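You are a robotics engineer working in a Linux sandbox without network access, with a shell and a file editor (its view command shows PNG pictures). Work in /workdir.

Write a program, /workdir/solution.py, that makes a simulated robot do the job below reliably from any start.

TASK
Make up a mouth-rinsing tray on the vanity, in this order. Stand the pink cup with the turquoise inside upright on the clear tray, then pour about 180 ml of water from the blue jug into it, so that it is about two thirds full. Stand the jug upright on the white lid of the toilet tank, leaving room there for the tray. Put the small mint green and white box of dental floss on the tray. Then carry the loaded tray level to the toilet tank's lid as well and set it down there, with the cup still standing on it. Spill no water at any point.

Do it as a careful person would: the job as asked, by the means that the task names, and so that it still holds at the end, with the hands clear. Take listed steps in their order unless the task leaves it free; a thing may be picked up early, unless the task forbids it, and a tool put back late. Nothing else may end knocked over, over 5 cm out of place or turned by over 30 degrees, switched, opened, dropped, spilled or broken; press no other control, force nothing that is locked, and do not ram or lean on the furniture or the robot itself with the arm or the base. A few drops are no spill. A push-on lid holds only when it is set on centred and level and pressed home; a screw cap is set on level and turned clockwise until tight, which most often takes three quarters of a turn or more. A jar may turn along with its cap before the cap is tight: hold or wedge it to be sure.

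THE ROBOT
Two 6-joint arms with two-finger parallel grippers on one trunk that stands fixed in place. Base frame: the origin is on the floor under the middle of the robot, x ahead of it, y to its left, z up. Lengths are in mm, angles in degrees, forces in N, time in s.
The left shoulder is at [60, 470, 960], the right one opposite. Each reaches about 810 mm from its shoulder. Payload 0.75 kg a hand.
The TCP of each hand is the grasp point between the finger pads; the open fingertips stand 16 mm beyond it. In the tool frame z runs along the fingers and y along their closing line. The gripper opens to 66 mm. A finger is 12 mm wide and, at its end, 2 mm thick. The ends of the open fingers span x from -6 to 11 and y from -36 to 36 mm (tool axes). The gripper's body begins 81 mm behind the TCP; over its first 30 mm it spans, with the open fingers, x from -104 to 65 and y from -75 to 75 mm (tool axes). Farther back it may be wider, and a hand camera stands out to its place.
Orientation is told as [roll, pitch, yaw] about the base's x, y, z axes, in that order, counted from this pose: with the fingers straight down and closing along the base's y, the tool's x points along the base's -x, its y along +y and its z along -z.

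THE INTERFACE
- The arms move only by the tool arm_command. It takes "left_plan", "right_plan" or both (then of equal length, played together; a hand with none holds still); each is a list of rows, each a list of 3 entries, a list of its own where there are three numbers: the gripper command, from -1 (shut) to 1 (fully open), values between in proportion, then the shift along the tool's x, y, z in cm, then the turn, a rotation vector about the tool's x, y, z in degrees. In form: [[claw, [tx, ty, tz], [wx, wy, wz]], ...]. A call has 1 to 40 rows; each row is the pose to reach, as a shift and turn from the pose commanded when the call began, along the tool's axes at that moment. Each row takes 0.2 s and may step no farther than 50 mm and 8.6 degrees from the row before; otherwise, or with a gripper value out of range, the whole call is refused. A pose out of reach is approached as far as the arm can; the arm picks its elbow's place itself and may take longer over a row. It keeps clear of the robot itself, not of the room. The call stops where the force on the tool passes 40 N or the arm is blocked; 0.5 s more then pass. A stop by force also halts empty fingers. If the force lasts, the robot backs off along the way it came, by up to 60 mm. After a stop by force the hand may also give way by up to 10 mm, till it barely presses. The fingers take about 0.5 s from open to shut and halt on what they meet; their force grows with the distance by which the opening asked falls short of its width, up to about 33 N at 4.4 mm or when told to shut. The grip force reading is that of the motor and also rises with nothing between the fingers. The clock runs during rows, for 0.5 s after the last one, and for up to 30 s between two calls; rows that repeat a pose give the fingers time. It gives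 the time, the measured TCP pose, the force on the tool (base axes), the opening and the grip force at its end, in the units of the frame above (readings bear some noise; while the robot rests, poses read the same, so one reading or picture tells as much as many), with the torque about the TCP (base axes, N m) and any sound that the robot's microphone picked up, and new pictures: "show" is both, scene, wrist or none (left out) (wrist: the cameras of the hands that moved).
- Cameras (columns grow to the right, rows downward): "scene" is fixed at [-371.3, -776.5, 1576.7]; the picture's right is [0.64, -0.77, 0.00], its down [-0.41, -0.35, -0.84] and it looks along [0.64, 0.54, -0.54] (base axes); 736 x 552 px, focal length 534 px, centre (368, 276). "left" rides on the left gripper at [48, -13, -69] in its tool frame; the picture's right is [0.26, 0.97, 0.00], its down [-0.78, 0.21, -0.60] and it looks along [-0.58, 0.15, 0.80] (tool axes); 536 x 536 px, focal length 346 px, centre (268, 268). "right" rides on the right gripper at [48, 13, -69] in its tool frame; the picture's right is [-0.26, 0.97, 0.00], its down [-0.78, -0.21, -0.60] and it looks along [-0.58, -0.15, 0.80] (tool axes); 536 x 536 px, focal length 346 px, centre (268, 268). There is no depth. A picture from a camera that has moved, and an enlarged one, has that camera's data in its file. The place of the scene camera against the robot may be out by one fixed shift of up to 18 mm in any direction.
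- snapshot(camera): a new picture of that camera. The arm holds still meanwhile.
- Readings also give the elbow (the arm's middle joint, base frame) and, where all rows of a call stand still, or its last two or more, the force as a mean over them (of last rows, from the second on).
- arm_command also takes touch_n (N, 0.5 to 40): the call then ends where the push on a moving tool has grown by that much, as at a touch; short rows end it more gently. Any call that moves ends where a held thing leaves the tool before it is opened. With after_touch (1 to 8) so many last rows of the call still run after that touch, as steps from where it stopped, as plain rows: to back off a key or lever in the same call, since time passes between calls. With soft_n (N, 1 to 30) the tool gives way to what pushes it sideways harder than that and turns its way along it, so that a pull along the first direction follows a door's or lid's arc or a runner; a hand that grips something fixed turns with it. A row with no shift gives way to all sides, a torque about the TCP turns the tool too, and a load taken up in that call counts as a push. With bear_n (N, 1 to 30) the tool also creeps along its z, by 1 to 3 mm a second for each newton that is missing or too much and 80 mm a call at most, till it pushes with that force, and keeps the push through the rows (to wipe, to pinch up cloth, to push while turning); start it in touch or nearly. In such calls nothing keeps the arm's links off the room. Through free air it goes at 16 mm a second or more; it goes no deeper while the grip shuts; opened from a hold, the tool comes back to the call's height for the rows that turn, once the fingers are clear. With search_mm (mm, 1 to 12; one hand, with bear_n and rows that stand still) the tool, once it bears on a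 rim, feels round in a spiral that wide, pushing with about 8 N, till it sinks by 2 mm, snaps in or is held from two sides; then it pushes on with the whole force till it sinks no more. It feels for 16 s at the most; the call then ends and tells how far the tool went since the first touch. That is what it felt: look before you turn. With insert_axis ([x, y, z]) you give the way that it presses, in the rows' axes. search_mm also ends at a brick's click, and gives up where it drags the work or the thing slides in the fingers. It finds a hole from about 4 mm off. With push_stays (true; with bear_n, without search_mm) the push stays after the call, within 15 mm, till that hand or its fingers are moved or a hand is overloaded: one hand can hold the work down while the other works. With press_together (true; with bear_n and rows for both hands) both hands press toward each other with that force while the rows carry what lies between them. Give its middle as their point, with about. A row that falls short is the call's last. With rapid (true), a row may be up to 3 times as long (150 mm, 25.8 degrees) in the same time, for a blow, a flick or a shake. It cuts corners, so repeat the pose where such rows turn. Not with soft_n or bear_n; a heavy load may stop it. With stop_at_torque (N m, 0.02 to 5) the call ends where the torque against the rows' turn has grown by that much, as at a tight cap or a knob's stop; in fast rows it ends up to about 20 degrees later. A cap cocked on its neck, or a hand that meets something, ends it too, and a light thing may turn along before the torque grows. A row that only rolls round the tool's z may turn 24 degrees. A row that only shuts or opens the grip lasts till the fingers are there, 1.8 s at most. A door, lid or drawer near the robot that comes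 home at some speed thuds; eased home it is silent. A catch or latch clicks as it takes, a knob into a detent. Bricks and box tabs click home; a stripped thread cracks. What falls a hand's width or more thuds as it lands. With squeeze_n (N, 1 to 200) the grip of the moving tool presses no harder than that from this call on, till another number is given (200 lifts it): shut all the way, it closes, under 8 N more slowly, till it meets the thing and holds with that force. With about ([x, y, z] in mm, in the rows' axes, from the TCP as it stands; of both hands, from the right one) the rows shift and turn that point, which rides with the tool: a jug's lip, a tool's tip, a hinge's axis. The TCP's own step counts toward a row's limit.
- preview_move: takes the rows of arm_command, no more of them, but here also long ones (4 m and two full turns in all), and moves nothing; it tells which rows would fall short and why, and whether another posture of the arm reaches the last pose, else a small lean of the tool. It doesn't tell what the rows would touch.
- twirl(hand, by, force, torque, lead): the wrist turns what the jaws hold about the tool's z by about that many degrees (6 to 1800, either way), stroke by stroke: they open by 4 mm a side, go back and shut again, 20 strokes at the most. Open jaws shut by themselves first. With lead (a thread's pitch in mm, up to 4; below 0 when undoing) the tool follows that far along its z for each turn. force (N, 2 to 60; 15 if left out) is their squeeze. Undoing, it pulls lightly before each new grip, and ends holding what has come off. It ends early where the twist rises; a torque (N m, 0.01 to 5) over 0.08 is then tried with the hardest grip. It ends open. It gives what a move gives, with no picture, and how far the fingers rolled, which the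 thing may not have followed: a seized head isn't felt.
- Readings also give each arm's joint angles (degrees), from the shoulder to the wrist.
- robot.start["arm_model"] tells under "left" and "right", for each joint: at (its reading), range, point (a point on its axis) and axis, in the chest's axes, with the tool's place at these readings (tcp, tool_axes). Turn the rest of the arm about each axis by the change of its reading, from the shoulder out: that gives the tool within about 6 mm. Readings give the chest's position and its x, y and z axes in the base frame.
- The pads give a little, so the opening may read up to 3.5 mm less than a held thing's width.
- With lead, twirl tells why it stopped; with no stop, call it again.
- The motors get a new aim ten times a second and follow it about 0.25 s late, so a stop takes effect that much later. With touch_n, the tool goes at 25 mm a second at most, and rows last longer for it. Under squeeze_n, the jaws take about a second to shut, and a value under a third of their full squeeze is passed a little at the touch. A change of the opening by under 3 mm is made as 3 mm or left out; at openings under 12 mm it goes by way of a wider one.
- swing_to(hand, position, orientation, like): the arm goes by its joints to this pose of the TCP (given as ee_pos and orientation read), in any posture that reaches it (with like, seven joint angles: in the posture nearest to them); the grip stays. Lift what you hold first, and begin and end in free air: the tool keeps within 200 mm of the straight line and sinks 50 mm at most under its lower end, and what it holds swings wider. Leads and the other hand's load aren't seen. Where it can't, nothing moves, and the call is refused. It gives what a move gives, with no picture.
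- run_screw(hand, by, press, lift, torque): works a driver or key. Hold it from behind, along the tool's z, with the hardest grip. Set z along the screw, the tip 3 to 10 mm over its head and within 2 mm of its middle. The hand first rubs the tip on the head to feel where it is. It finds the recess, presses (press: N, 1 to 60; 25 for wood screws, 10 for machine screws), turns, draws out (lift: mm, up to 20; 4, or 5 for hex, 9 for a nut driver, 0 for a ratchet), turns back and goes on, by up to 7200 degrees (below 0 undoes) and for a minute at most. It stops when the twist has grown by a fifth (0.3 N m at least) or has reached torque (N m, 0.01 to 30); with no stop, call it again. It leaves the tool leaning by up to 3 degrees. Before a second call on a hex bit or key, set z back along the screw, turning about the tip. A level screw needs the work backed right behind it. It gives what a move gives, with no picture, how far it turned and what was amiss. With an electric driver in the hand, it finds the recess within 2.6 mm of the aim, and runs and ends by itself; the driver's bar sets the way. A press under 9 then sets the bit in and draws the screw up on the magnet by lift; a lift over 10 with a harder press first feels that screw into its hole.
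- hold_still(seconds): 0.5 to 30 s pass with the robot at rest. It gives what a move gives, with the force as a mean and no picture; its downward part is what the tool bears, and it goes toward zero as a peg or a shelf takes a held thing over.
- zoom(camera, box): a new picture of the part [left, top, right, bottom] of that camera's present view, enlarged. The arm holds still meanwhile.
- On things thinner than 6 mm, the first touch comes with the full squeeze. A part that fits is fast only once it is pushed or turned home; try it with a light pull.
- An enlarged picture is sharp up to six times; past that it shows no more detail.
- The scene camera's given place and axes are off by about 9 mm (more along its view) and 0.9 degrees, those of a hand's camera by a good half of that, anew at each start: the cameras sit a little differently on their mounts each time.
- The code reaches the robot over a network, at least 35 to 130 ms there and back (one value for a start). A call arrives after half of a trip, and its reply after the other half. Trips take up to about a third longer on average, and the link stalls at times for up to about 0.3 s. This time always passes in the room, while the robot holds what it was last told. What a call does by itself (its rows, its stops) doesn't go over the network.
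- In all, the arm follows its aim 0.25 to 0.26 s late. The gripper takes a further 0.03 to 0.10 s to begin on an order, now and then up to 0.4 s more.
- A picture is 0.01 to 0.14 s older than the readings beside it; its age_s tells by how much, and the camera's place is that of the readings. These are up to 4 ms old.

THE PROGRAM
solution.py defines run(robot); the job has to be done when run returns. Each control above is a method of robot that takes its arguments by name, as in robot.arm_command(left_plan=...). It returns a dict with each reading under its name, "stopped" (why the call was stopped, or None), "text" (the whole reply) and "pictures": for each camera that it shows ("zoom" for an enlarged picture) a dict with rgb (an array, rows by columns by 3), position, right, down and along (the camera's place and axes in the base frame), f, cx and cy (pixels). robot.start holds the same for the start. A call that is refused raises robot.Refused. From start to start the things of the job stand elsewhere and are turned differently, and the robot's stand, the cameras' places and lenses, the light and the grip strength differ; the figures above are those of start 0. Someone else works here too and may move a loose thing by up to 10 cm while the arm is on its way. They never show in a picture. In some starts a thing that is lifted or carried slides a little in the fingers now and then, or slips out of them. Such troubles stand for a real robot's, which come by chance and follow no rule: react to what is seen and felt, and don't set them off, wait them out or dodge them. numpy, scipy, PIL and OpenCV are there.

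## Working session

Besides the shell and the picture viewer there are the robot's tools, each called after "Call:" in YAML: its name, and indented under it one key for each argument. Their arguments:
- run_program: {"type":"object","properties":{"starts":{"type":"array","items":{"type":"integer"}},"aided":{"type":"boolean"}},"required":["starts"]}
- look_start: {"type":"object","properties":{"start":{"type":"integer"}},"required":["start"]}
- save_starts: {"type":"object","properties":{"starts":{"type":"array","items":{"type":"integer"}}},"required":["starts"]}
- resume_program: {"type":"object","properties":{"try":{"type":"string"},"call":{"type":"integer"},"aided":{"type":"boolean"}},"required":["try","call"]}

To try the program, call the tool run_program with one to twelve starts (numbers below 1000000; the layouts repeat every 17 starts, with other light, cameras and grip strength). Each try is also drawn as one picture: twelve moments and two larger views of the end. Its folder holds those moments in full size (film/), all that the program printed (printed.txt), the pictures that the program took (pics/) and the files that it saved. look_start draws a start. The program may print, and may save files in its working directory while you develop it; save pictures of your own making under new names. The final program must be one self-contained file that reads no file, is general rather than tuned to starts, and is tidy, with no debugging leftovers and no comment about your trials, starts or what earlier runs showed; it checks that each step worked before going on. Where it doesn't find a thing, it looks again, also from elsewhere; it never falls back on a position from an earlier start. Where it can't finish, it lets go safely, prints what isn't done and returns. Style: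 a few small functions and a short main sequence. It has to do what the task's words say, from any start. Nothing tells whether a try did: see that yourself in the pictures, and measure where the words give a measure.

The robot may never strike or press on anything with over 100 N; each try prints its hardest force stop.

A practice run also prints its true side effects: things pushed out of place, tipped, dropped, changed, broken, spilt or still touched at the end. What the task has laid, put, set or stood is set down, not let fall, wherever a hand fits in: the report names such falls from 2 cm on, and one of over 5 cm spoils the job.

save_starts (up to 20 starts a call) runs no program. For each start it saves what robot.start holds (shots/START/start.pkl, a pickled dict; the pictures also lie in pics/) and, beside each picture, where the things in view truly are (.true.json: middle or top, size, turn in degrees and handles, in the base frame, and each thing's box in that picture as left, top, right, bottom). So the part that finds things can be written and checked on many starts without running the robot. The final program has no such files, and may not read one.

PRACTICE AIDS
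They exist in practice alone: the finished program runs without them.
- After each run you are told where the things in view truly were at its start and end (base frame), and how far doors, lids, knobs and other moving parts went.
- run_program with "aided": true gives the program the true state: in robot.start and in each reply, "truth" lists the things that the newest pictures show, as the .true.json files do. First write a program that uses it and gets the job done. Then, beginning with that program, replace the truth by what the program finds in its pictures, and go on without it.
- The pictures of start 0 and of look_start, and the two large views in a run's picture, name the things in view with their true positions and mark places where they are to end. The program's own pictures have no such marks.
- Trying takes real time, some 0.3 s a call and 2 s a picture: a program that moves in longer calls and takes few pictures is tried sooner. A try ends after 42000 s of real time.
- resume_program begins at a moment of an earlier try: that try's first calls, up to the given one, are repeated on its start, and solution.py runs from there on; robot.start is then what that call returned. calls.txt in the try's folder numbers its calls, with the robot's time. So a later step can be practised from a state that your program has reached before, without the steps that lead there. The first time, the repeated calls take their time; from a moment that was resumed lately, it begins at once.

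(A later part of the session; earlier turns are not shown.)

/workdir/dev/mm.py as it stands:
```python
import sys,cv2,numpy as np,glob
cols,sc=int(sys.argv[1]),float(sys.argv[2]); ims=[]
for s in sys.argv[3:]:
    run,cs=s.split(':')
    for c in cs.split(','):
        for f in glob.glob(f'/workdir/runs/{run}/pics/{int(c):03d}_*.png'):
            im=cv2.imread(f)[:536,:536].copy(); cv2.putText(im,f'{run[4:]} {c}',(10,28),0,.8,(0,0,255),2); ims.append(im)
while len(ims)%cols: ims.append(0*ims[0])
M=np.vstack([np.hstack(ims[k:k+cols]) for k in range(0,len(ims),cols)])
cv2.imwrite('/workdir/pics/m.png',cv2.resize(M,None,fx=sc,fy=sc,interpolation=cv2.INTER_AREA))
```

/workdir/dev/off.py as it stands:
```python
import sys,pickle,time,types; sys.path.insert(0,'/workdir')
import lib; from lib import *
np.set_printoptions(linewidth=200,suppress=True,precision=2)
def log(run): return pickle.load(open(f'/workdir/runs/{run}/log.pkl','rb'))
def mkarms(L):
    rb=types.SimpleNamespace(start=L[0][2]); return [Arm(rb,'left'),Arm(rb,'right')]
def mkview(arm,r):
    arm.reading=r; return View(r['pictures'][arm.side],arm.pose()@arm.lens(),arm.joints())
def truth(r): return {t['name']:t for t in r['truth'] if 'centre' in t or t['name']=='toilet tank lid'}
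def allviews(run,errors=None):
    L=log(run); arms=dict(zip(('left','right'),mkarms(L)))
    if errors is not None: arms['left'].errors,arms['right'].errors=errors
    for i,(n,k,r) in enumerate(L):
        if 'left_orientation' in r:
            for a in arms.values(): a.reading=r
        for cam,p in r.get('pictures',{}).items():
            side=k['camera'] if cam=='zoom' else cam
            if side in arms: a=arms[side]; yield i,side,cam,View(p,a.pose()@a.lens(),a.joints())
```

View /workdir/runs/042_start7005/film.png

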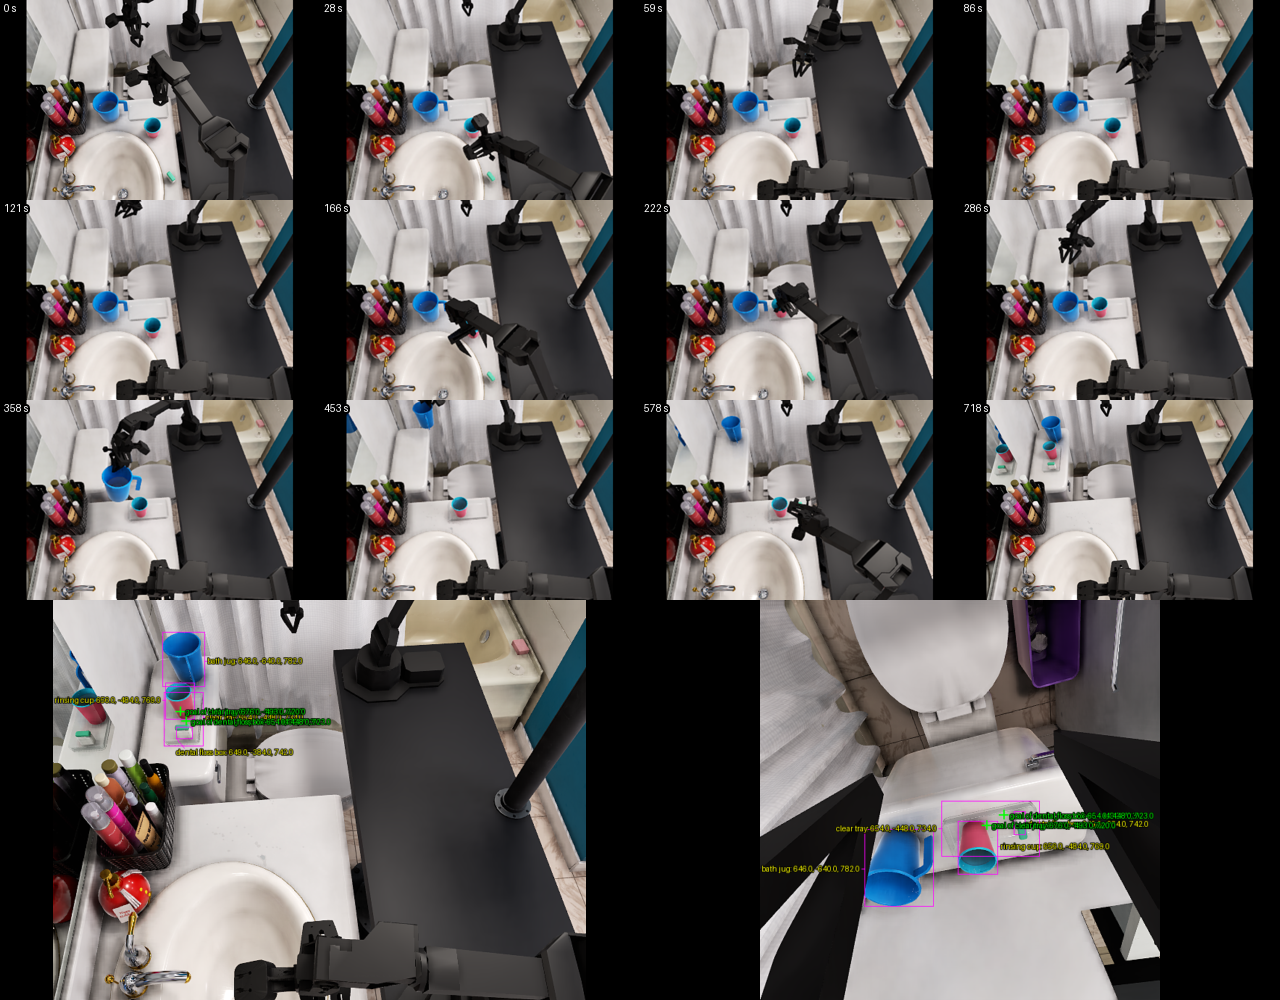

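View /workdir/runs/042_start7006/film.png

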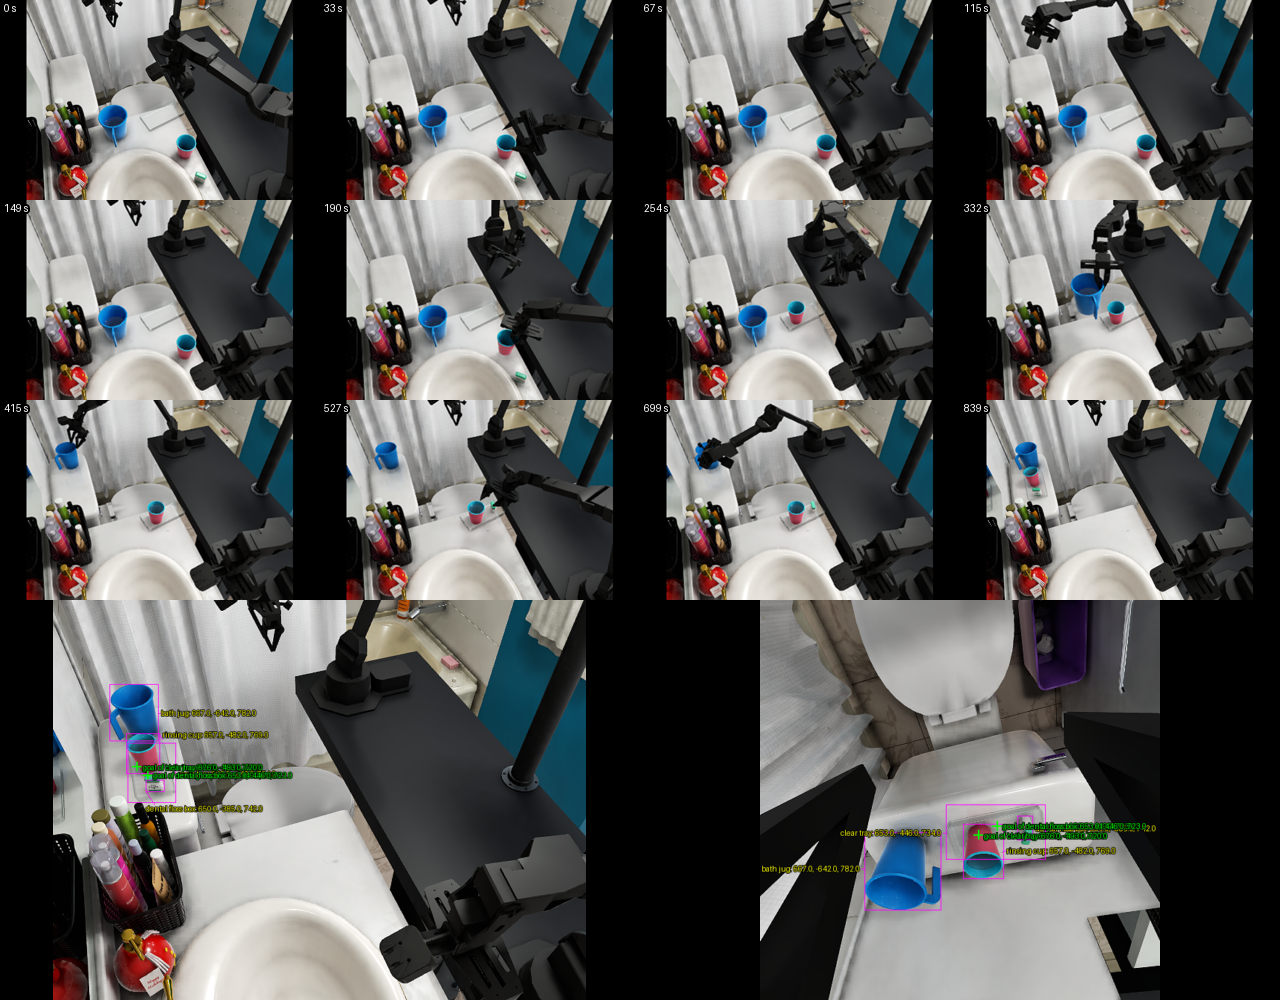

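```bash
cd /workdir && cat dev/frompics.py dev/audit.py; for r in runs/03[89]_* runs/042_*; do echo $r $(tail -1 $r/printed.txt); done; cd dev; time python3 audit2.py 042_start7005 042_start7006; python3 audit.py 042_start7005 042_start7006 039_start7006 039_start7005
```

```text
from off import *
import json,glob
lib.print=lambda *a,**k:None
def cam(p): return frame(p['position'],np.c_[p['right'],p['down'],p['along']])
def load(run):
    st=pickle.load(open(f"/workdir/shots/{run.split('start')[1]}/start.pkl",'rb'))
    room=Room(types.SimpleNamespace(start=st)); A={'left':room.left,'right':room.right}
    M={s:inverse(a.read_pose())@cam(st['pictures'][s]) for s,a in A.items()}; V={}
    for f in sorted(glob.glob(f'/workdir/runs/{run}/pics/*t.png')):
        n,s=f.split('/')[-1][:-4].split('_'); n=int(n)
        if n==0: continue
        p=json.load(open(f[:-3]+'json')); p['rgb']=cv2.imread(f)[...,::-1]; a=A[s]; q=a.backward(cam(p)@inverse(M[s]))
        V[n]=View(p,a.pose_at(q)@a.lens(),q); V[n].side=s
    N=sorted(V); print('misfit',calibrate((room.left,room.right),{'left':[V[n] for n in N[2:8]],'right':[V[n] for n in N[8:14]]}))
    for v in V.values(): v.camera=A[v.side].pose_at(v.joints)@A[v.side].lens()
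    return room,V
def free_jug(v,near,spanz=(20,200)):
    best=None
    for z in range(*spanz,15):
        f=sight_vessel(v,JUG,frame([*near,VANITY_TOP+z]),120,(30,30,30,12,12,.01))
        if f:
            p,_,s=fit_outline(v,vessel_paint(v,JUG),JUG.parts,f[0],(30,30,30,12,12,.01))
            if best is None or s>best[1]: best=p,s
    return best
from frompics import *
import io,contextlib
np.set_printoptions(precision=1)
DENSE=np.vstack([ring(44.7+10.9*h/121,h) for h in range(0,122,3)]+[ring(59.3,123)])
def one(run):
    with contextlib.redirect_stdout(io.StringIO()): room,V=load(run)
    N=sorted(V); out=[run]
    # runs of left pictures from one pose
    for k,g in itertools.groupby(N,lambda n:tuple(V[n].camera[:3,3].round(-1)) if V[n].side=='left' else n):
        g=list(g)
        if len(g)<5: continue
        c=sight('cup',[V[g[0]]],raised(VANITY,4),370); c1=sight('cup',[V[g[-1]]],c,30)
        out.append(f"{g} cup {c[:2,3]} shift {None if c1 is None else (c1-c)[:2,3]} ml {water_in([V[g[-1]]],CUP,c)}")
    ends=[V[n] for n in N[-4:]]; c=sight('cup',ends,frame([670,-450,724]),150)
    out.append('end ml '+str(np.array([water_in([v],CUP,c) or 0 for v in ends])))
    return ' | '.join(out)
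if __name__=='__main__':
    from multiprocessing import Pool
    for r in Pool(2).imap(one,sys.argv[1:]): print(r)
runs/038_start7001 Done, with 182 ml in the cup.
runs/038_start7002 Done, with 180 ml in the cup.
runs/038_start7003 Done, with 181 ml in the cup.
runs/038_start7004 Done, with 170 ml in the cup.
runs/039_start7005 Done, with 176 ml in the cup.
runs/039_start7006 Done, with 173 ml in the cup.
runs/039_start7007 Done, with 184 ml in the cup.
runs/039_start7008 Done, with 165 ml in the cup.
runs/039_start7009 Done, with 182 ml in the cup.
runs/039_start7010 Done, with 184 ml in the cup.
runs/042_start7005 Done, with 195 ml in the cup.
runs/042_start7006 Done, with 188 ml in the cup.
042_start7005
 cup [361.8 -15.1] towards 121
  148 cup shift [-0.  0.] tilt 0 lip err [-2.4  1.4  7.8] gap 23.2 plan gap 21.0 share 0.98 hb 176.0
  150 cup shift [0.2 0. ] tilt 1 lip err [-1.1  2.7  8.9] gap 19.8 plan gap 20.8 share 0.95 hb -180.0
  152 cup shift [0.1 0.2] tilt 26 lip err [ 6.3  1.4 13.5] gap 11.1 plan gap 9.4 share 0.98 hb 
  155 cup shift [0.1 0.5] tilt 35 lip err [ 3.1 -4.8  1.3] gap 3.4 plan gap 4.9 share 0.98 hb 
  157 cup shift [-0.   0.4] tilt 46 lip err [ 0.4 -0.2 -4.1] gap 1.4 plan gap 4.8 share 0.94 hb 
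  159 cup shift [0.1 0.2] tilt 46 lip err [-0.2  0.2 -3.7] gap 2.0 plan gap 4.8 share 0.96 hb 
  167 cup shift [ 0.2 -0.1] tilt 1 lip err [-5.1  1.7 11.9] gap 25.7 plan gap 20.9 share 0.99 hb 166.0
 cup [361.7 -14.9] towards 135
  172 cup shift [ 0. -0.] tilt 1 lip err [-4.5  1.8 14.8] gap 25.0 plan gap 20.8 share 0.99 hb -180.0
  174 cup shift [0.3 0. ] tilt 1 lip err [-4.8  1.9 15.1] gap 24.7 plan gap 20.8 share 0.99 hb 178.0
  176 cup shift [0.3 0.2] tilt 38 lip err [3.8 0.6 5.8] gap 6.0 plan gap 4.8 share 0.97 hb 
  178 cup shift [0.3 0.1] tilt 50 lip err [-0.1  0.5  2.7] gap 7.1 plan gap 4.8 share 0.92 hb 
  180 cup shift [0.2 0.1] tilt 56 lip err [-1.2 -0.1 -2.6] gap 3.1 plan gap 4.8 share 0.93 hb 
  182 cup shift [ 0.4 -0.1] tilt 56 lip err [-1.4 -0.4 -2.1] gap 3.6 plan gap 4.8 share 0.93 hb 
  192 cup shift [0.3 0. ] tilt 1 lip err [-6.9  1.5 10.7] gap 28.2 plan gap 20.9 share 0.99 hb -178.0
042_start7006
 cup [325.5 -35.1] towards -45
  143 cup shift [-0.  0.] tilt 2 lip err [-2.5  3.5  4.2] gap 21.2 plan gap 20.7 share 0.92 hb 72.0
  145 cup shift [ 0.1 -0.1] tilt 2 lip err [-3.8  2.   4.3] gap 21.4 plan gap 20.6 share 0.91 hb 72.0
  147 cup shift [ 0. -0.] tilt 28 lip err [ 1.1  0.7 14.9] gap 15.8 plan gap 8.5 share 0.91 hb 
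  149 cup shift [-0.1  0. ] tilt 40 lip err [ 1.6 -0.8  0.6] gap 4.1 plan gap 4.8 share 0.96 hb 
  151 cup shift [ 0.  -0.1] tilt 46 lip err [ 0.9  0.7 -4.3] gap 0.9 plan gap 4.8 share 0.97 hb 
  153 cup shift [ 0.1 -0.1] tilt 47 lip err [ 0.9 -1.4 -7.5] gap -1.7 plan gap 4.8 share 0.99 hb 
  158 cup shift [ 0.4 -0.1] tilt 1 lip err [ 6.1 -5.3  6.4] gap 14.2 plan gap 20.8 share 0.87 hb 72.0
042_start7005 | [148, 150, 152, 155, 157, 159, 167] cup [361.8 -15.1] shift [-0.   0.2] ml 150.66081684758618 | [172, 174, 176, 178, 180, 182] cup [361.7 -14.9] shift [-0.2  0.3] ml 154.7610616495789 | end ml [193.5 194.4 191.7 193.5]
042_start7006 | [143, 145, 147, 149, 151, 153, 158] cup [325.5 -35.1] shift [ 0.2 -0.4] ml 188.11391925510134 | end ml [193.5 193.5 193.5 192.6]
039_start7006 | [143, 145, 147, 149, 151, 153, 163] cup [324.9 -34.5] shift [  8.8 -14.1] ml 173.27413869078396 | end ml [177.6 178.5 179.3 177.6]
039_start7005 | [284, 286, 288, 290, 292, 294, 299] cup [369.  -26.7] shift [-0.1  0.3] ml 175.85881534604704 | end ml [179.3 180.2 178.5 178.5]
real	0m15.158s
user	0m26.801s
sys	0m1.316s
```

```bash
cd /workdir && ls runs/042_start7006/pics | grep png | tr '\n' ' '; tail -100 runs/042_start7006/calls.txt | cut -c1-110 | grep -n -i snap; cat src/b_arm.py
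```

```text
000_left.png 000_right.png 000_scene.png 001_left.png 002_right.png 006_left.png 008_left.png 011_left.png 014_left.png 018_left.png 021_left.png 027_right.png 030_right.png 032_right.png 035_right.png 039_right.png 042_right.png 045_right.png 047_right.png 052_right.png 055_right.png 059_right.png 063_left.png 066_left.png 068_left.png 072_left.png 078_right.png 082_right.png 101_left.png 103_left.png 107_right.png 111_right.png 113_right.png 115_right.png 119_right.png 122_right.png 125_right.png 132_left.png 138_left.png 143_left.png 145_left.png 147_left.png 149_left.png 151_left.png 153_left.png 158_left.png 160_left.png 176_right.png 179_right.png 181_right.png 186_left.png 189_left.png 194_right.png 198_right.png 216_left.png 220_left.png 224_right.png 228_right.png 230_right.png 233_right.png 235_right.png 239_right.png 241_right.png 244_right.png 246_right.png 250_right.png 254_left.png 257_left.png 260_left.png 263_left.png 266_right.png 269_right.png 272_right.png 274_right.png 277_right.png 279_right.png 282_right.png 285_right.png 288_right.png 295_left.png 298_left.png 313_right.png 316_right.png 318_right.png 322_right.png 2:179 517.8 s snapshot
5:182 532.5 s snapshot
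9:186 548.7 s snapshot
12:189 559.6 s snapshot
14:191 564.5 s snapshot
17:194 576.8 s snapshot
19:196 581.2 s snapshot
22:199 594.2 s snapshot
24:201 597.5 s snapshot
27:204 611.4 s snapshot
29:206 615.8 s snapshot
32:209 628.9 s snapshot
36:213 645.9 s snapshot
39:216 656.9 s snapshot
41:218 660.9 s snapshot
44:221 672.6 s snapshot
47:224 683.2 s snapshot
50:227 693.8 s snapshot
52:229 699.1 s snapshot
54:231 706.5 s snapshot
57:234 718.5 s snapshot
59:236 723.9 s snapshot
62:239 735.5 s snapshot
64:241 745.4 s snapshot
67:244 750.1 s snapshot
74:251 764.5 s snapshot
77:254 768.8 s snapshot
91:268 801.5 s snapshot
94:271 813.6 s snapshot
96:273 816.4 s snapshot
99:276 831.2 s snapshot
# ---------------------------------------------------------------- the arms

# The elbow is kept well bent: a straight arm reads its own friction as a great force, and stops.
JOINT_RANGE = np.array([[-170, 170], [-95, 68], [40, 156], [-170, 170], [12, 123], [-170, 170]])
STRETCHED = 58.0
FRICTION = np.array([0.1, 0.15, 0.25, 0.05, 0.1, 0.0])  # how far each joint trails its command
FLANGE = np.array([[0, 0, 1.0], [0, 1, 0], [-1, 0, 0]])
DOWN = np.diag([-1.0, 1, -1])
# Expected size of an arm's errors: joint zeros, place and lean of its foot, place and turn of its camera.
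ERROR_SIZE = np.array([1, 1, 1, 2.5, 2.5, 3, 6, 6, 8, 0.4, 0.4, 6, 6, 6, 0.5, 0.5, 0.5])
OPEN = 66.0


class Arm:
    """One arm: its kinematics with their calibrated errors, and its motions."""

    def __init__(self, robot, side):
        self.robot, self.side, self.reading = robot, side, robot.start
        self.sign = 1 if side == "right" else -1
        self.shoulder = np.array([60.0, -470 * self.sign, 960])
        along = unit([-0.5767, -0.1528 * self.sign, 0.8025])
        self.mount = frame([48, 13 * self.sign, -69], axes(along, np.array([-0.256 * self.sign, 0.9667, 0])))
        self.errors = np.zeros(len(ERROR_SIZE))
        self.aim = self.read_pose()         # the pose last commanded
        self.goal = self.joints()           # the joint angles last asked for
        self.way = np.zeros(6)              # which way each joint last went
        self.sag = np.zeros(6)              # how far the joints have been found to give
        self.drag = 0.0                     # and the shoulder to lag as it rises
        self.opening = OPEN
        self.hold = None                    # what the fingers hold, and how
        self.heard_fall = False

    def forward(self, q):
        s = self.sign
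        upper = turn(s * q[0] * Z) @ turn(q[1] * Y)
        fore = upper @ turn((q[2] - 90) * Y)
        hand = fore @ turn(s * q[3] * X) @ turn(q[4] * Y) @ turn(s * q[5] * X)
        return frame(self.shoulder + upper @ [60, 0, 300] + 300 * fore[:, 0] + 200 * hand[:, 0], hand @ FLANGE)

    def backward(self, pose):
        """Joint angles for a pose or an array of poses; out of reach, the elbow comes out beyond its range."""
        x, y, z = np.moveaxis(pose[..., :3, 3] - 200 * pose[..., :3, 2] - self.shoulder, -1, 0)
        upper, crook = np.hypot(60, 300), np.arctan2(60, 300)
        span = np.clip(np.sqrt(x * x + y * y + z * z), 10, upper + 299.9)
        swing, lift = np.arctan2(y, x), np.arctan2(np.hypot(x, y), z) - crook
        lift = lift - np.arccos((upper ** 2 + span ** 2 - 300 ** 2) / (2 * upper * span))
        elbow = np.pi + crook - np.arccos((upper ** 2 + 300 ** 2 - span ** 2) / (600 * upper))
        fore = Rotation.from_euler("ZY", np.stack([swing, lift + elbow - np.pi / 2], -1)).as_matrix()
        m = np.swapaxes(fore, -1, -2) @ pose[..., :3, :3] @ FLANGE.T
        q = np.stack([swing, lift, elbow, np.arctan2(m[..., 1, 0], -m[..., 2, 0]),
                      np.arccos(np.clip(m[..., 0, 0], -1, 1)), np.arctan2(m[..., 0, 1], m[..., 0, 2])], -1)
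        return np.degrees(q) * [self.sign, 1, 1, self.sign, 1, self.sign]

    def foot(self, errors):
        return frame(self.shoulder + errors[6:9], turn([*errors[9:11], 0])) @ frame(-self.shoulder)

    def lens(self, errors=None):
        """The camera in the tool's frame."""
        errors = self.errors if errors is None else errors
        return frame(self.mount[:3, 3] + errors[11:14], turn(errors[14:]) @ self.mount[:3, :3])

    def pose_at(self, q, errors=None):
        errors = self.errors if errors is None else errors
        return self.foot(errors) @ self.forward(q + errors[:6])

    def joints_for(self, pose):
        return self.backward(inverse(self.foot(self.errors)) @ pose) - self.errors[:6]

    def leeway(self, pose):
        """By how many degrees the most strained joint is within its range at this pose."""
        q = self.joints_for(pose)
        return np.minimum(q - JOINT_RANGE[:, 0], JOINT_RANGE[:, 1] - q).min(-1)

    def read_pose(self):
        rotation = Rotation.from_euler("xyz", self.reading[self.side + "_orientation"], degrees=True)
        return frame(self.reading[self.side + "_ee_pos"], rotation.as_matrix() @ DOWN)

    def joints(self):
        return self.backward(self.read_pose())

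    def pose(self):
        return self.pose_at(self.joints())

    def goal_pose(self):
        return self.pose_at(self.goal)

    def width(self):
        return self.reading[self.side + "_width"]

    def send(self, aims, **options):
        """Play commanded poses as rows, in as many calls as it takes."""
        for first in range(0, len(aims), 40):
            steps = [inverse(self.aim) @ aim for aim in aims[first:first + 40]]
            rows = [[2 * self.opening / OPEN - 1, (s[:3, 3] / 10).tolist(), turn_vector(s[:3, :3]).tolist()]
                    for s in steps]
            self.reading = self.robot.arm_command(**{self.side + "_plan": rows}, **options)
            self.aim = aims[first + len(rows) - 1]
            self.heard_fall |= "thud" in self.reading["text"]
            if self.reading["stopped"] or "out of reach" in self.reading["text"]:
                self.aim, self.goal, self.drag = self.read_pose(), self.joints(), 0.0
                raise Trouble(f"the {self.side} arm was stopped: {self.reading['stopped'] or 'out of reach'}")

    def follow(self, path, retries=2):
        """Go through a list of joint angles, with sag and friction made up for."""
        aims = [self.aim]
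        for q in path:
            self.way = np.clip(self.way + 6 * (q - self.goal), -1, 1)
            if q[2] < STRETCHED:
                self.way[1:3] = self.way[1 + abs(q - self.goal)[1:3].argmax()]
            self.goal = q
            lead = self.sag + FRICTION * self.way
            lead[1] -= (1 - self.way[1]) / 2 * (1.2 + 1.1 * np.sin(np.radians(q[1])) + self.drag)
            aims += line(aims[-1], self.forward(q + lead), 48, 8.4)
        try:
            self.send(aims[1:])
        except Trouble as trouble:
            if not (retries and self.goal[2] < STRETCHED and "force" in str(trouble)):
                raise
            print('phantom stop', self.goal.round())
            self.follow(path[cdist(path, [self.goal]).argmin():], retries - 1)

    def bent(self, q, shoulder, elbow=0.0, swing=0.0, slew=0.0):
        """The pose that a posture comes to as the arm bends and slews, while the hand only swings about the upright."""
        rotation = turn((swing + self.sign * slew) * Z) @ self.pose_at(q)[:3, :3]
        wrist = apply(self.pose_at(q + [slew, shoulder, elbow, 0, 0, 0]), -200 * Z)
        return frame(wrist + 200 * rotation[:, 2], rotation)

    def in_turns(self, path):
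        """The path with shoulder and elbow taking turns, by a higher way, where a stretched arm draws in or out.

        Moving against each other there, they would read their friction as a force that stops the arm.
        """
        def strained(row):
            return row[1][2] < STRETCHED and np.prod((row[1] - row[0])[1:3]) < -2e-3

        def lifted(q, shoulder):
            return self.joints_for(self.bent(q, shoulder - q[1]))

        def ramp(a, b):
            return np.linspace(a, b, 1 + int(np.ceil(abs(b - a))))[1:]

        rows = []
        for is_strained, pairs in itertools.groupby(zip([self.goal, *path], path), strained):
            starts, ends = zip(*pairs)
            first, last, top = starts[0], ends[-1], min(starts[0][1], ends[-1][1])
            if is_strained:
                ends = ([lifted(first, angle) for angle in ramp(first[1], top)] + [lifted(q, top) for q in ends]
                        + [lifted(last, angle) for angle in ramp(top, last[1])])
            rows += ends
        return rows

    def move(self, *poses, step=25, swing=5):
        """Go along straight lines through the poses, starting and ending gently."""
        corners = [self.goal_pose(), *poses]
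        fine = [p for a, b in zip(corners, corners[1:]) for p in line(a, b, step / 8, swing / 8)]
        self.follow(self.in_turns(self.joints_for(np.array(fine)[eased(len(fine))])))

    def miss(self):
        return self.pose()[:3, 3] - self.goal_pose()[:3, 3]

    def learn(self):
        """Take note of how far the joints, moving freely, have stayed off their goal."""
        miss = self.goal - self.joints()
        if self.way[1] < 0:
            self.drag, miss[1] = np.clip(self.drag - miss[1], -1.5, 3 * (self.goal[2] > STRETCHED)), 0
        self.sag = np.clip(self.sag + 0.9 * miss, -3, 3)

    def settle(self, within=2.0):
        """Take out what the soft joints have left of the way to the goal."""
        for _ in range(5):
            miss = self.goal - self.joints()
            if np.linalg.norm(self.miss()) < within and abs(miss).max() < 0.6 or self.goal[2] < STRETCHED:
                break
            self.learn()
            self.way[:3] = np.where(abs(miss) > 0.12, np.sign(miss), self.way)[:3]
            self.follow([self.goal])

    def relax(self):
        """Stop pushing and lifting: the goal becomes the pose that the arm has got to."""
        self.goal, self.way, self.sag, self.drag = self.joints(), np.zeros(6), np.zeros(6), 0.0
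        self.follow([self.goal])

    def grip(self, opening, squeeze=200):
        """Set the fingers and return the width that they came to."""
        self.opening = opening
        self.send([self.aim] * 5, squeeze_n=squeeze)
        return self.width()

    def look(self):
        picture = self.robot.snapshot(camera=self.side)["pictures"][self.side]
        return View(picture, self.pose() @ self.lens(), self.joints())


def eased(count):
    """Indices into count fine steps, up to eight at a time, with a slow start and end."""
    done, pace, indices = 0, 0, []
    while done < count:
        pace = int(min(pace + 2, 8, max(1, 1.5 * np.sqrt(count - done)), count - done))
        done += pace
        indices.append(done - 1)
    return indices
```

```bash
cd /workdir/dev; python3 audit2.py 038_start7001 038_start7002 038_start7003 038_start7004 039_start7005 039_start7006 039_start7007 039_start7008 039_start7009 039_start7010 | cut -c1-100
```

```text
038_start7001
 cup [367.2  32.8] towards -15
  180 cup shift [ 0. -0.] tilt 2 lip err [-5.9  2.3 -5.7] gap 23.6 plan gap 20.6 share 0.99 hb -76.0
  182 cup shift [-0.  -0.1] tilt 1 lip err [-2.8  0.4 -7.6] gap 22.3 plan gap 20.9 share 1.00 hb -84
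  184 cup shift [-0.  0.] tilt 28 lip err [ 4.7 -3.3 -6.6] gap 0.9 plan gap 8.4 share 0.91 hb 
  187 cup shift [0.3 0.2] tilt 40 lip err [ 1.6  0.1 -3.8] gap 1.0 plan gap 4.8 share 0.88 hb 
  189 cup shift [0.3 0.1] tilt 46 lip err [ 2.2 -0.6 -4. ] gap 0.3 plan gap 4.8 share 0.93 hb 
  191 cup shift [0.2 0.1] tilt 47 lip err [ 1.5 -0.1 -2.8] gap 1.6 plan gap 4.8 share 0.89 hb 
  195 cup shift [0.3 0.1] tilt 1 lip err [-3.6 -0.6 -1.8] gap 22.5 plan gap 20.8 share 1.00 hb -74.0
038_start7002
 cup [421.4  30.1] towards -30
  180 cup shift [-0.  0.] tilt 1 lip err [-1.1  3.5 -9.6] gap 20.0 plan gap 20.9 share 0.93 hb -98.0
  182 cup shift [-0.2  0.1] tilt 1 lip err [-2.4  3.  -9.7] gap 20.9 plan gap 20.8 share 0.94 hb -98
  185 cup shift [-0.3  0.3] tilt 26 lip err [ 6.1 -0.3 -6.2] gap 1.4 plan gap 9.8 share 0.91 hb 
  187 cup shift [-0.2  0.2] tilt 41 lip err [ 1.6  0.5 -1.5] gap 2.7 plan gap 4.8 share 0.96 hb 
  189 cup shift [-0.1  0.2] tilt 47 lip err [ 0.4  0.2 -3.8] gap 1.6 plan gap 4.8 share 0.94 hb 
  191 cup shift [-0.1  0. ] tilt 47 lip err [ 1.   0.9 -3.1] gap 1.7 plan gap 4.8 share 0.97 hb 
  199 cup shift [ 2.4 -0. ] tilt 1 lip err [-3.4 -1.7 -2.1] gap 24.1 plan gap 20.9 share 0.96 hb -94
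038_start7003
 cup [371.   30.8] towards 135
  150 cup shift [-0.  0.] tilt 1 lip err [-3.   3.3 -9.4] gap 21.8 plan gap 20.9 share 0.93 hb 178.0
  152 cup shift [-0.   0.1] tilt 1 lip err [-4.4  1.3 -8.6] gap 23.2 plan gap 20.9 share 0.95 hb 178
  154 cup shift [-0.3  0.3] tilt 25 lip err [ 7.8 -3.8 -1.4] gap 2.9 plan gap 10.2 share 0.93 hb 
  156 cup shift [-0.4  0.4] tilt 37 lip err [ 2.6 -1.7 -1.8] gap 1.7 plan gap 4.8 share 0.97 hb 
  158 cup shift [-0.3  0.2] tilt 46 lip err [-1.7 -0.6 -3. ] gap 3.5 plan gap 4.8 share 0.89 hb 
  160 cup shift [-0.5  0.4] tilt 46 lip err [-1.2 -0.8 -2.4] gap 3.7 plan gap 4.8 share 0.94 hb 
  170 cup shift [-0.4  0.1] tilt 1 lip err [ -7.2   2.  -13.3] gap 26.7 plan gap 20.9 share 0.96 hb 
038_start7004
 cup [369.3 -16. ] towards -15
  139 cup shift [ 0. -0.] tilt 0 lip err [-1.3  3.  -3.5] gap 21.7 plan gap 21.0 share 0.99 hb -96.0
  141 cup shift [-0.   0.1] tilt 0 lip err [-2.2  1.8 -7. ] gap 22.4 plan gap 20.9 share 0.99 hb -94
  143 cup shift [-0.1  0.4] tilt 28 lip err [ 3.9 -2.9 -6.8] gap 1.8 plan gap 8.7 share 0.90 hb 
  146 cup shift [-0.   0.1] tilt 40 lip err [ 2.4  0.5 -2.9] gap 1.1 plan gap 4.8 share 0.96 hb 
  148 cup shift [-0.1  0.2] tilt 46 lip err [ 1.4 -1.8 -4. ] gap 0.8 plan gap 4.8 share 0.97 hb 
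  150 cup shift [-0.   0.3] tilt 46 lip err [ 1.3 -1.7 -3.8] gap 1.1 plan gap 4.8 share 0.98 hb 
  154 cup shift [-0.2  0.5] tilt 2 lip err [-5.1 -0.6 -1.8] gap 23.4 plan gap 20.5 share 0.98 hb -94
039_start7005
 cup [369.  -26.7] towards 105
  284 cup shift [ 0. -0.] tilt 1 lip err [-1.8  2.4 -5.5] gap 22.0 plan gap 20.9 share 0.96 hb 166.0
  286 cup shift [0.3 0.3] tilt 0 lip err [ 0.9  3.9 -6.1] gap 19.1 plan gap 21.0 share 0.92 hb 168.0
  288 cup shift [0.1 0.4] tilt 28 lip err [ 1.4  0.2 -7.8] gap 2.9 plan gap 8.4 share 0.96 hb 
  290 cup shift [0.1 0.2] tilt 40 lip err [-0.4  0.1 -4.8] gap 1.7 plan gap 4.8 share 0.84 hb 
  292 cup shift [0.1 0.2] tilt 46 lip err [-1.2 -1.  -5.1] gap 1.5 plan gap 4.8 share 0.91 hb 
  294 cup shift [0.1 0.2] tilt 47 lip err [-0.7 -0.5 -4.9] gap 1.5 plan gap 4.8 share 0.91 hb 
  299 cup shift [ 0.3 -0. ] tilt 1 lip err [-4.2  0.1 -5.9] gap 24.1 plan gap 20.8 share 0.95 hb 164
039_start7006
 cup [324.9 -34.5] towards -61
  143 cup shift [ 0. -0.] tilt 1 lip err [ -2.9  -0.2 -15.4] gap 20.4 plan gap 20.7 share 0.95 hb 58
  145 cup shift [-0.1 -0.2] tilt 1 lip err [ -3.   -0.8 -15.3] gap 20.5 plan gap 20.8 share 0.95 hb 
  147 cup shift [0.4 0. ] tilt 28 lip err [1.6 0.9 1. ] gap 7.9 plan gap 8.6 share 0.87 hb 
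  149 cup shift [0.1 0. ] tilt 41 lip err [ 2.1  1.1 -2.1] gap 1.9 plan gap 4.8 share 0.97 hb 
  151 cup shift [ 0.2 -0.2] tilt 47 lip err [ 1.   0.7 -1.3] gap 3.1 plan gap 4.8 share 0.94 hb 
  153 cup shift [0.2 0.2] tilt 47 lip err [ 1.4  0.1 -1.6] gap 2.7 plan gap 4.8 share 0.97 hb 
  163 cup shift [16.6  0.7] tilt 1 lip err [  2.4  -5.9 -13.9] gap 15.7 plan gap 20.8 share 0.95 hb 
039_start7007
 cup [331.4 -39.2] towards -180
  149 cup shift [ 0. -0.] tilt 1 lip err [ -2.3   4.3 -11.6] gap 21.8 plan gap 20.9 share 0.95 hb -1
  151 cup shift [0.  0.1] tilt 0 lip err [ -1.2   2.4 -11.5] gap 21.1 plan gap 20.9 share 0.96 hb -1
  153 cup shift [0.6 0.2] tilt 28 lip err [ 6.5  1.  -8.9] gap -1.6 plan gap 8.8 share 0.91 hb 
  155 cup shift [0.7 0. ] tilt 40 lip err [ 2.3  2.3 -2.9] gap 1.2 plan gap 4.8 share 0.92 hb 
  157 cup shift [0.2 0.2] tilt 46 lip err [-0.4 -0.9  1.8] gap 6.4 plan gap 4.8 share 0.95 hb 
  159 cup shift [0.3 0.2] tilt 47 lip err [-0.1  1.5 -0.8] gap 4.2 plan gap 4.8 share 0.94 hb 
  169 cup shift [ 0.7 -0.1] tilt 1 lip err [-7.   7.6 -4.9] gap 27.4 plan gap 20.9 share 0.96 hb -13
  171 cup shift [0.2 1. ] tilt 1 lip err [-8.2  7.5 -4.6] gap 28.4 plan gap 20.8 share 0.97 hb -136.
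039_start7008
 cup [368.3  30. ] towards -16
  148 cup shift [-0. -0.] tilt 2 lip err [ -4.4  -1.5 -11.4] gap 22.0 plan gap 20.7 share 1.00 hb -8
  150 cup shift [ 0.1 -0. ] tilt 1 lip err [ -3.4  -1.6 -11.5] gap 21.5 plan gap 20.8 share 1.00 hb 
  152 cup shift [-0.1  0.1] tilt 27 lip err [ 5.5 -2.1 -7.5] gap 0.3 plan gap 8.9 share 0.83 hb 
  154 cup shift [-0.1 -0.3] tilt 40 lip err [ 1.3 -2.5 -3.4] gap 1.5 plan gap 4.8 share 0.93 hb 
  156 cup shift [-0.1 -0.3] tilt 45 lip err [ 2.8 -1.4 -2.6] gap 1.0 plan gap 4.8 share 0.95 hb 
  158 cup shift [ 0.  -0.4] tilt 45 lip err [ 1.7 -2.8 -2.8] gap 1.5 plan gap 4.8 share 0.94 hb 
  163 cup shift [ 0.1 -0.2] tilt 1 lip err [-3.3 -4.   2.7] gap 21.9 plan gap 20.9 share 0.99 hb -94
039_start7009
 cup [364.8 -18.6] towards 164
  140 cup shift [ 0. -0.] tilt 1 lip err [ -2.3   1.5 -12.7] gap 21.7 plan gap 20.9 share 0.97 hb -1
  142 cup shift [ 0. -0.] tilt 1 lip err [ -1.7   1.3 -12.8] gap 21.1 plan gap 20.9 share 0.96 hb -1
  144 cup shift [-0.   0.1] tilt 27 lip err [ 4.   0.6 -8.9] gap 0.7 plan gap 8.9 share 0.97 hb 
  146 cup shift [-0. -0.] tilt 40 lip err [-0.3  0.7 -2.2] gap 3.5 plan gap 4.8 share 0.91 hb 
  148 cup shift [-0.1 -0. ] tilt 47 lip err [-2.2 -0.6  3.3] gap 8.8 plan gap 4.8 share 0.96 hb 
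  150 cup shift [-0.2 -0.1] tilt 47 lip err [-2.4  0.4 -2. ] gap 4.7 plan gap 4.8 share 0.97 hb 
  160 cup shift [ 0.1 -0.2] tilt 1 lip err [-5.8  2.  -3.3] gap 26.0 plan gap 20.8 share 0.96 hb -13
039_start7010
 cup [372.6 -14.4] towards 120
  141 cup shift [ 0. -0.] tilt 1 lip err [ -3.4   3.5 -11.2] gap 22.9 plan gap 20.8 share 0.98 hb -1
  143 cup shift [-0. -0.] tilt 1 lip err [ -1.7   5.2 -11.6] gap 20.9 plan gap 20.7 share 0.92 hb -1
  145 cup shift [-0.2  0.3] tilt 28 lip err [ 3.8 -0.8 -5.3] gap 2.6 plan gap 8.6 share 0.96 hb 
  147 cup shift [-0.1 -0. ] tilt 40 lip err [ 0.1 -0.9 -4.5] gap 1.5 plan gap 4.8 share 0.92 hb 
  149 cup shift [-0.1  0.1] tilt 47 lip err [-0.8  0.7 -2.6] gap 3.2 plan gap 4.8 share 0.94 hb 
  151 cup shift [-0.1  0. ] tilt 47 lip err [-1.1  0.7 -3. ] gap 3.1 plan gap 4.8 share 0.93 hb 
  156 cup shift [ 0.  -0.1] tilt 1 lip err [-6.2  1.8 -2.6] gap 26.6 plan gap 20.8 share 0.97 hb -17
```

```bash
cd /workdir; python3 dev/mm.py 4 0.7 042_start7005:157,159,167,182 042_start7006:151,153,158,235
```

```text
(no output)
```

View /workdir/pics/m.png

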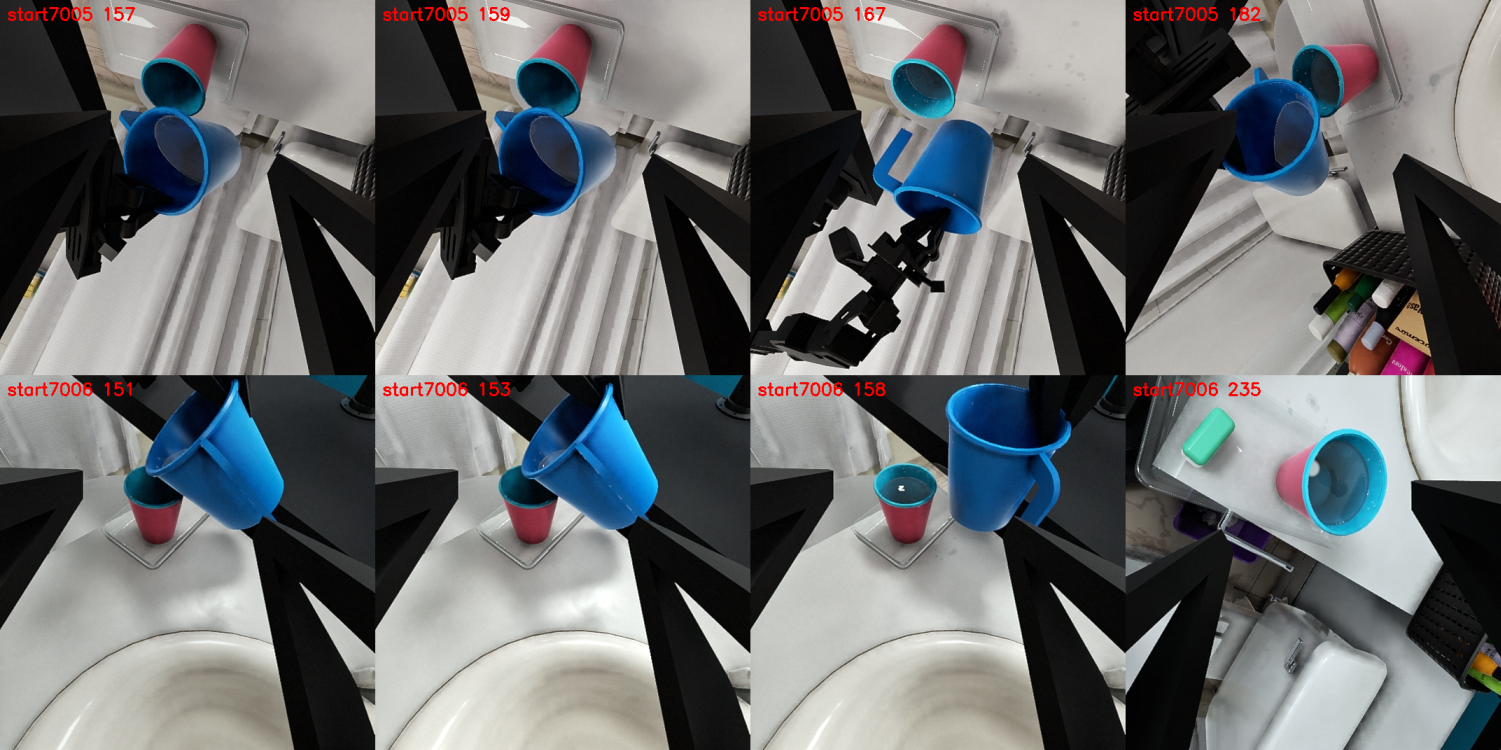

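```bash
cd /workdir; python3 dev/mm.py 3 1.0 042_start7005:167,192 039_start7005:299 039_start7010:156 038_start7003:170 039_start7009:160; sed -n '/^11[0-9] /p;/^1[2-5][0-9] /p' runs/042_start7005/calls.txt | cut -c1-100 | paste - - - 
```

```text
110 353.0 s arm_command	111 353.1 s snapshot	112 358.1 s arm_command
113 362.9 s arm_command	114 370.1 s arm_command	115 370.2 s snapshot
116 371.1 s arm_command	117 371.1 s snapshot	118 375.5 s arm_command
119 375.6 s snapshot	120 378.7 s arm_command	121 378.8 s snapshot
122 381.6 s arm_command	123 381.7 s snapshot	124 382.9 s arm_command
125 383.0 s snapshot	126 384.3 s arm_command	127 385.1 s arm_command
128 385.9 s arm_command	129 386.9 s arm_command	130 387.7 s arm_command
131 391.8 s arm_command	132 396.6 s arm_command	133 396.6 s snapshot
134 403.0 s arm_command	135 406.0 s arm_command	136 410.4 s arm_command
137 410.4 s snapshot	138 411.3 s arm_command	139 411.4 s snapshot
140 416.6 s arm_command	141 416.7 s snapshot	142 419.8 s arm_command
143 419.8 s snapshot	144 422.3 s arm_command	145 422.4 s snapshot
146 423.7 s arm_command	147 423.7 s snapshot	148 425.0 s arm_command
149 425.8 s arm_command	150 426.6 s arm_command	151 427.4 s arm_command
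152 428.1 s arm_command	153 428.9 s arm_command	154 430.7 s arm_command
155 436.9 s arm_command	156 437.0 s snapshot	157 439.8 s arm_command
158 439.9 s snapshot	159 444.5 s arm_command	
```

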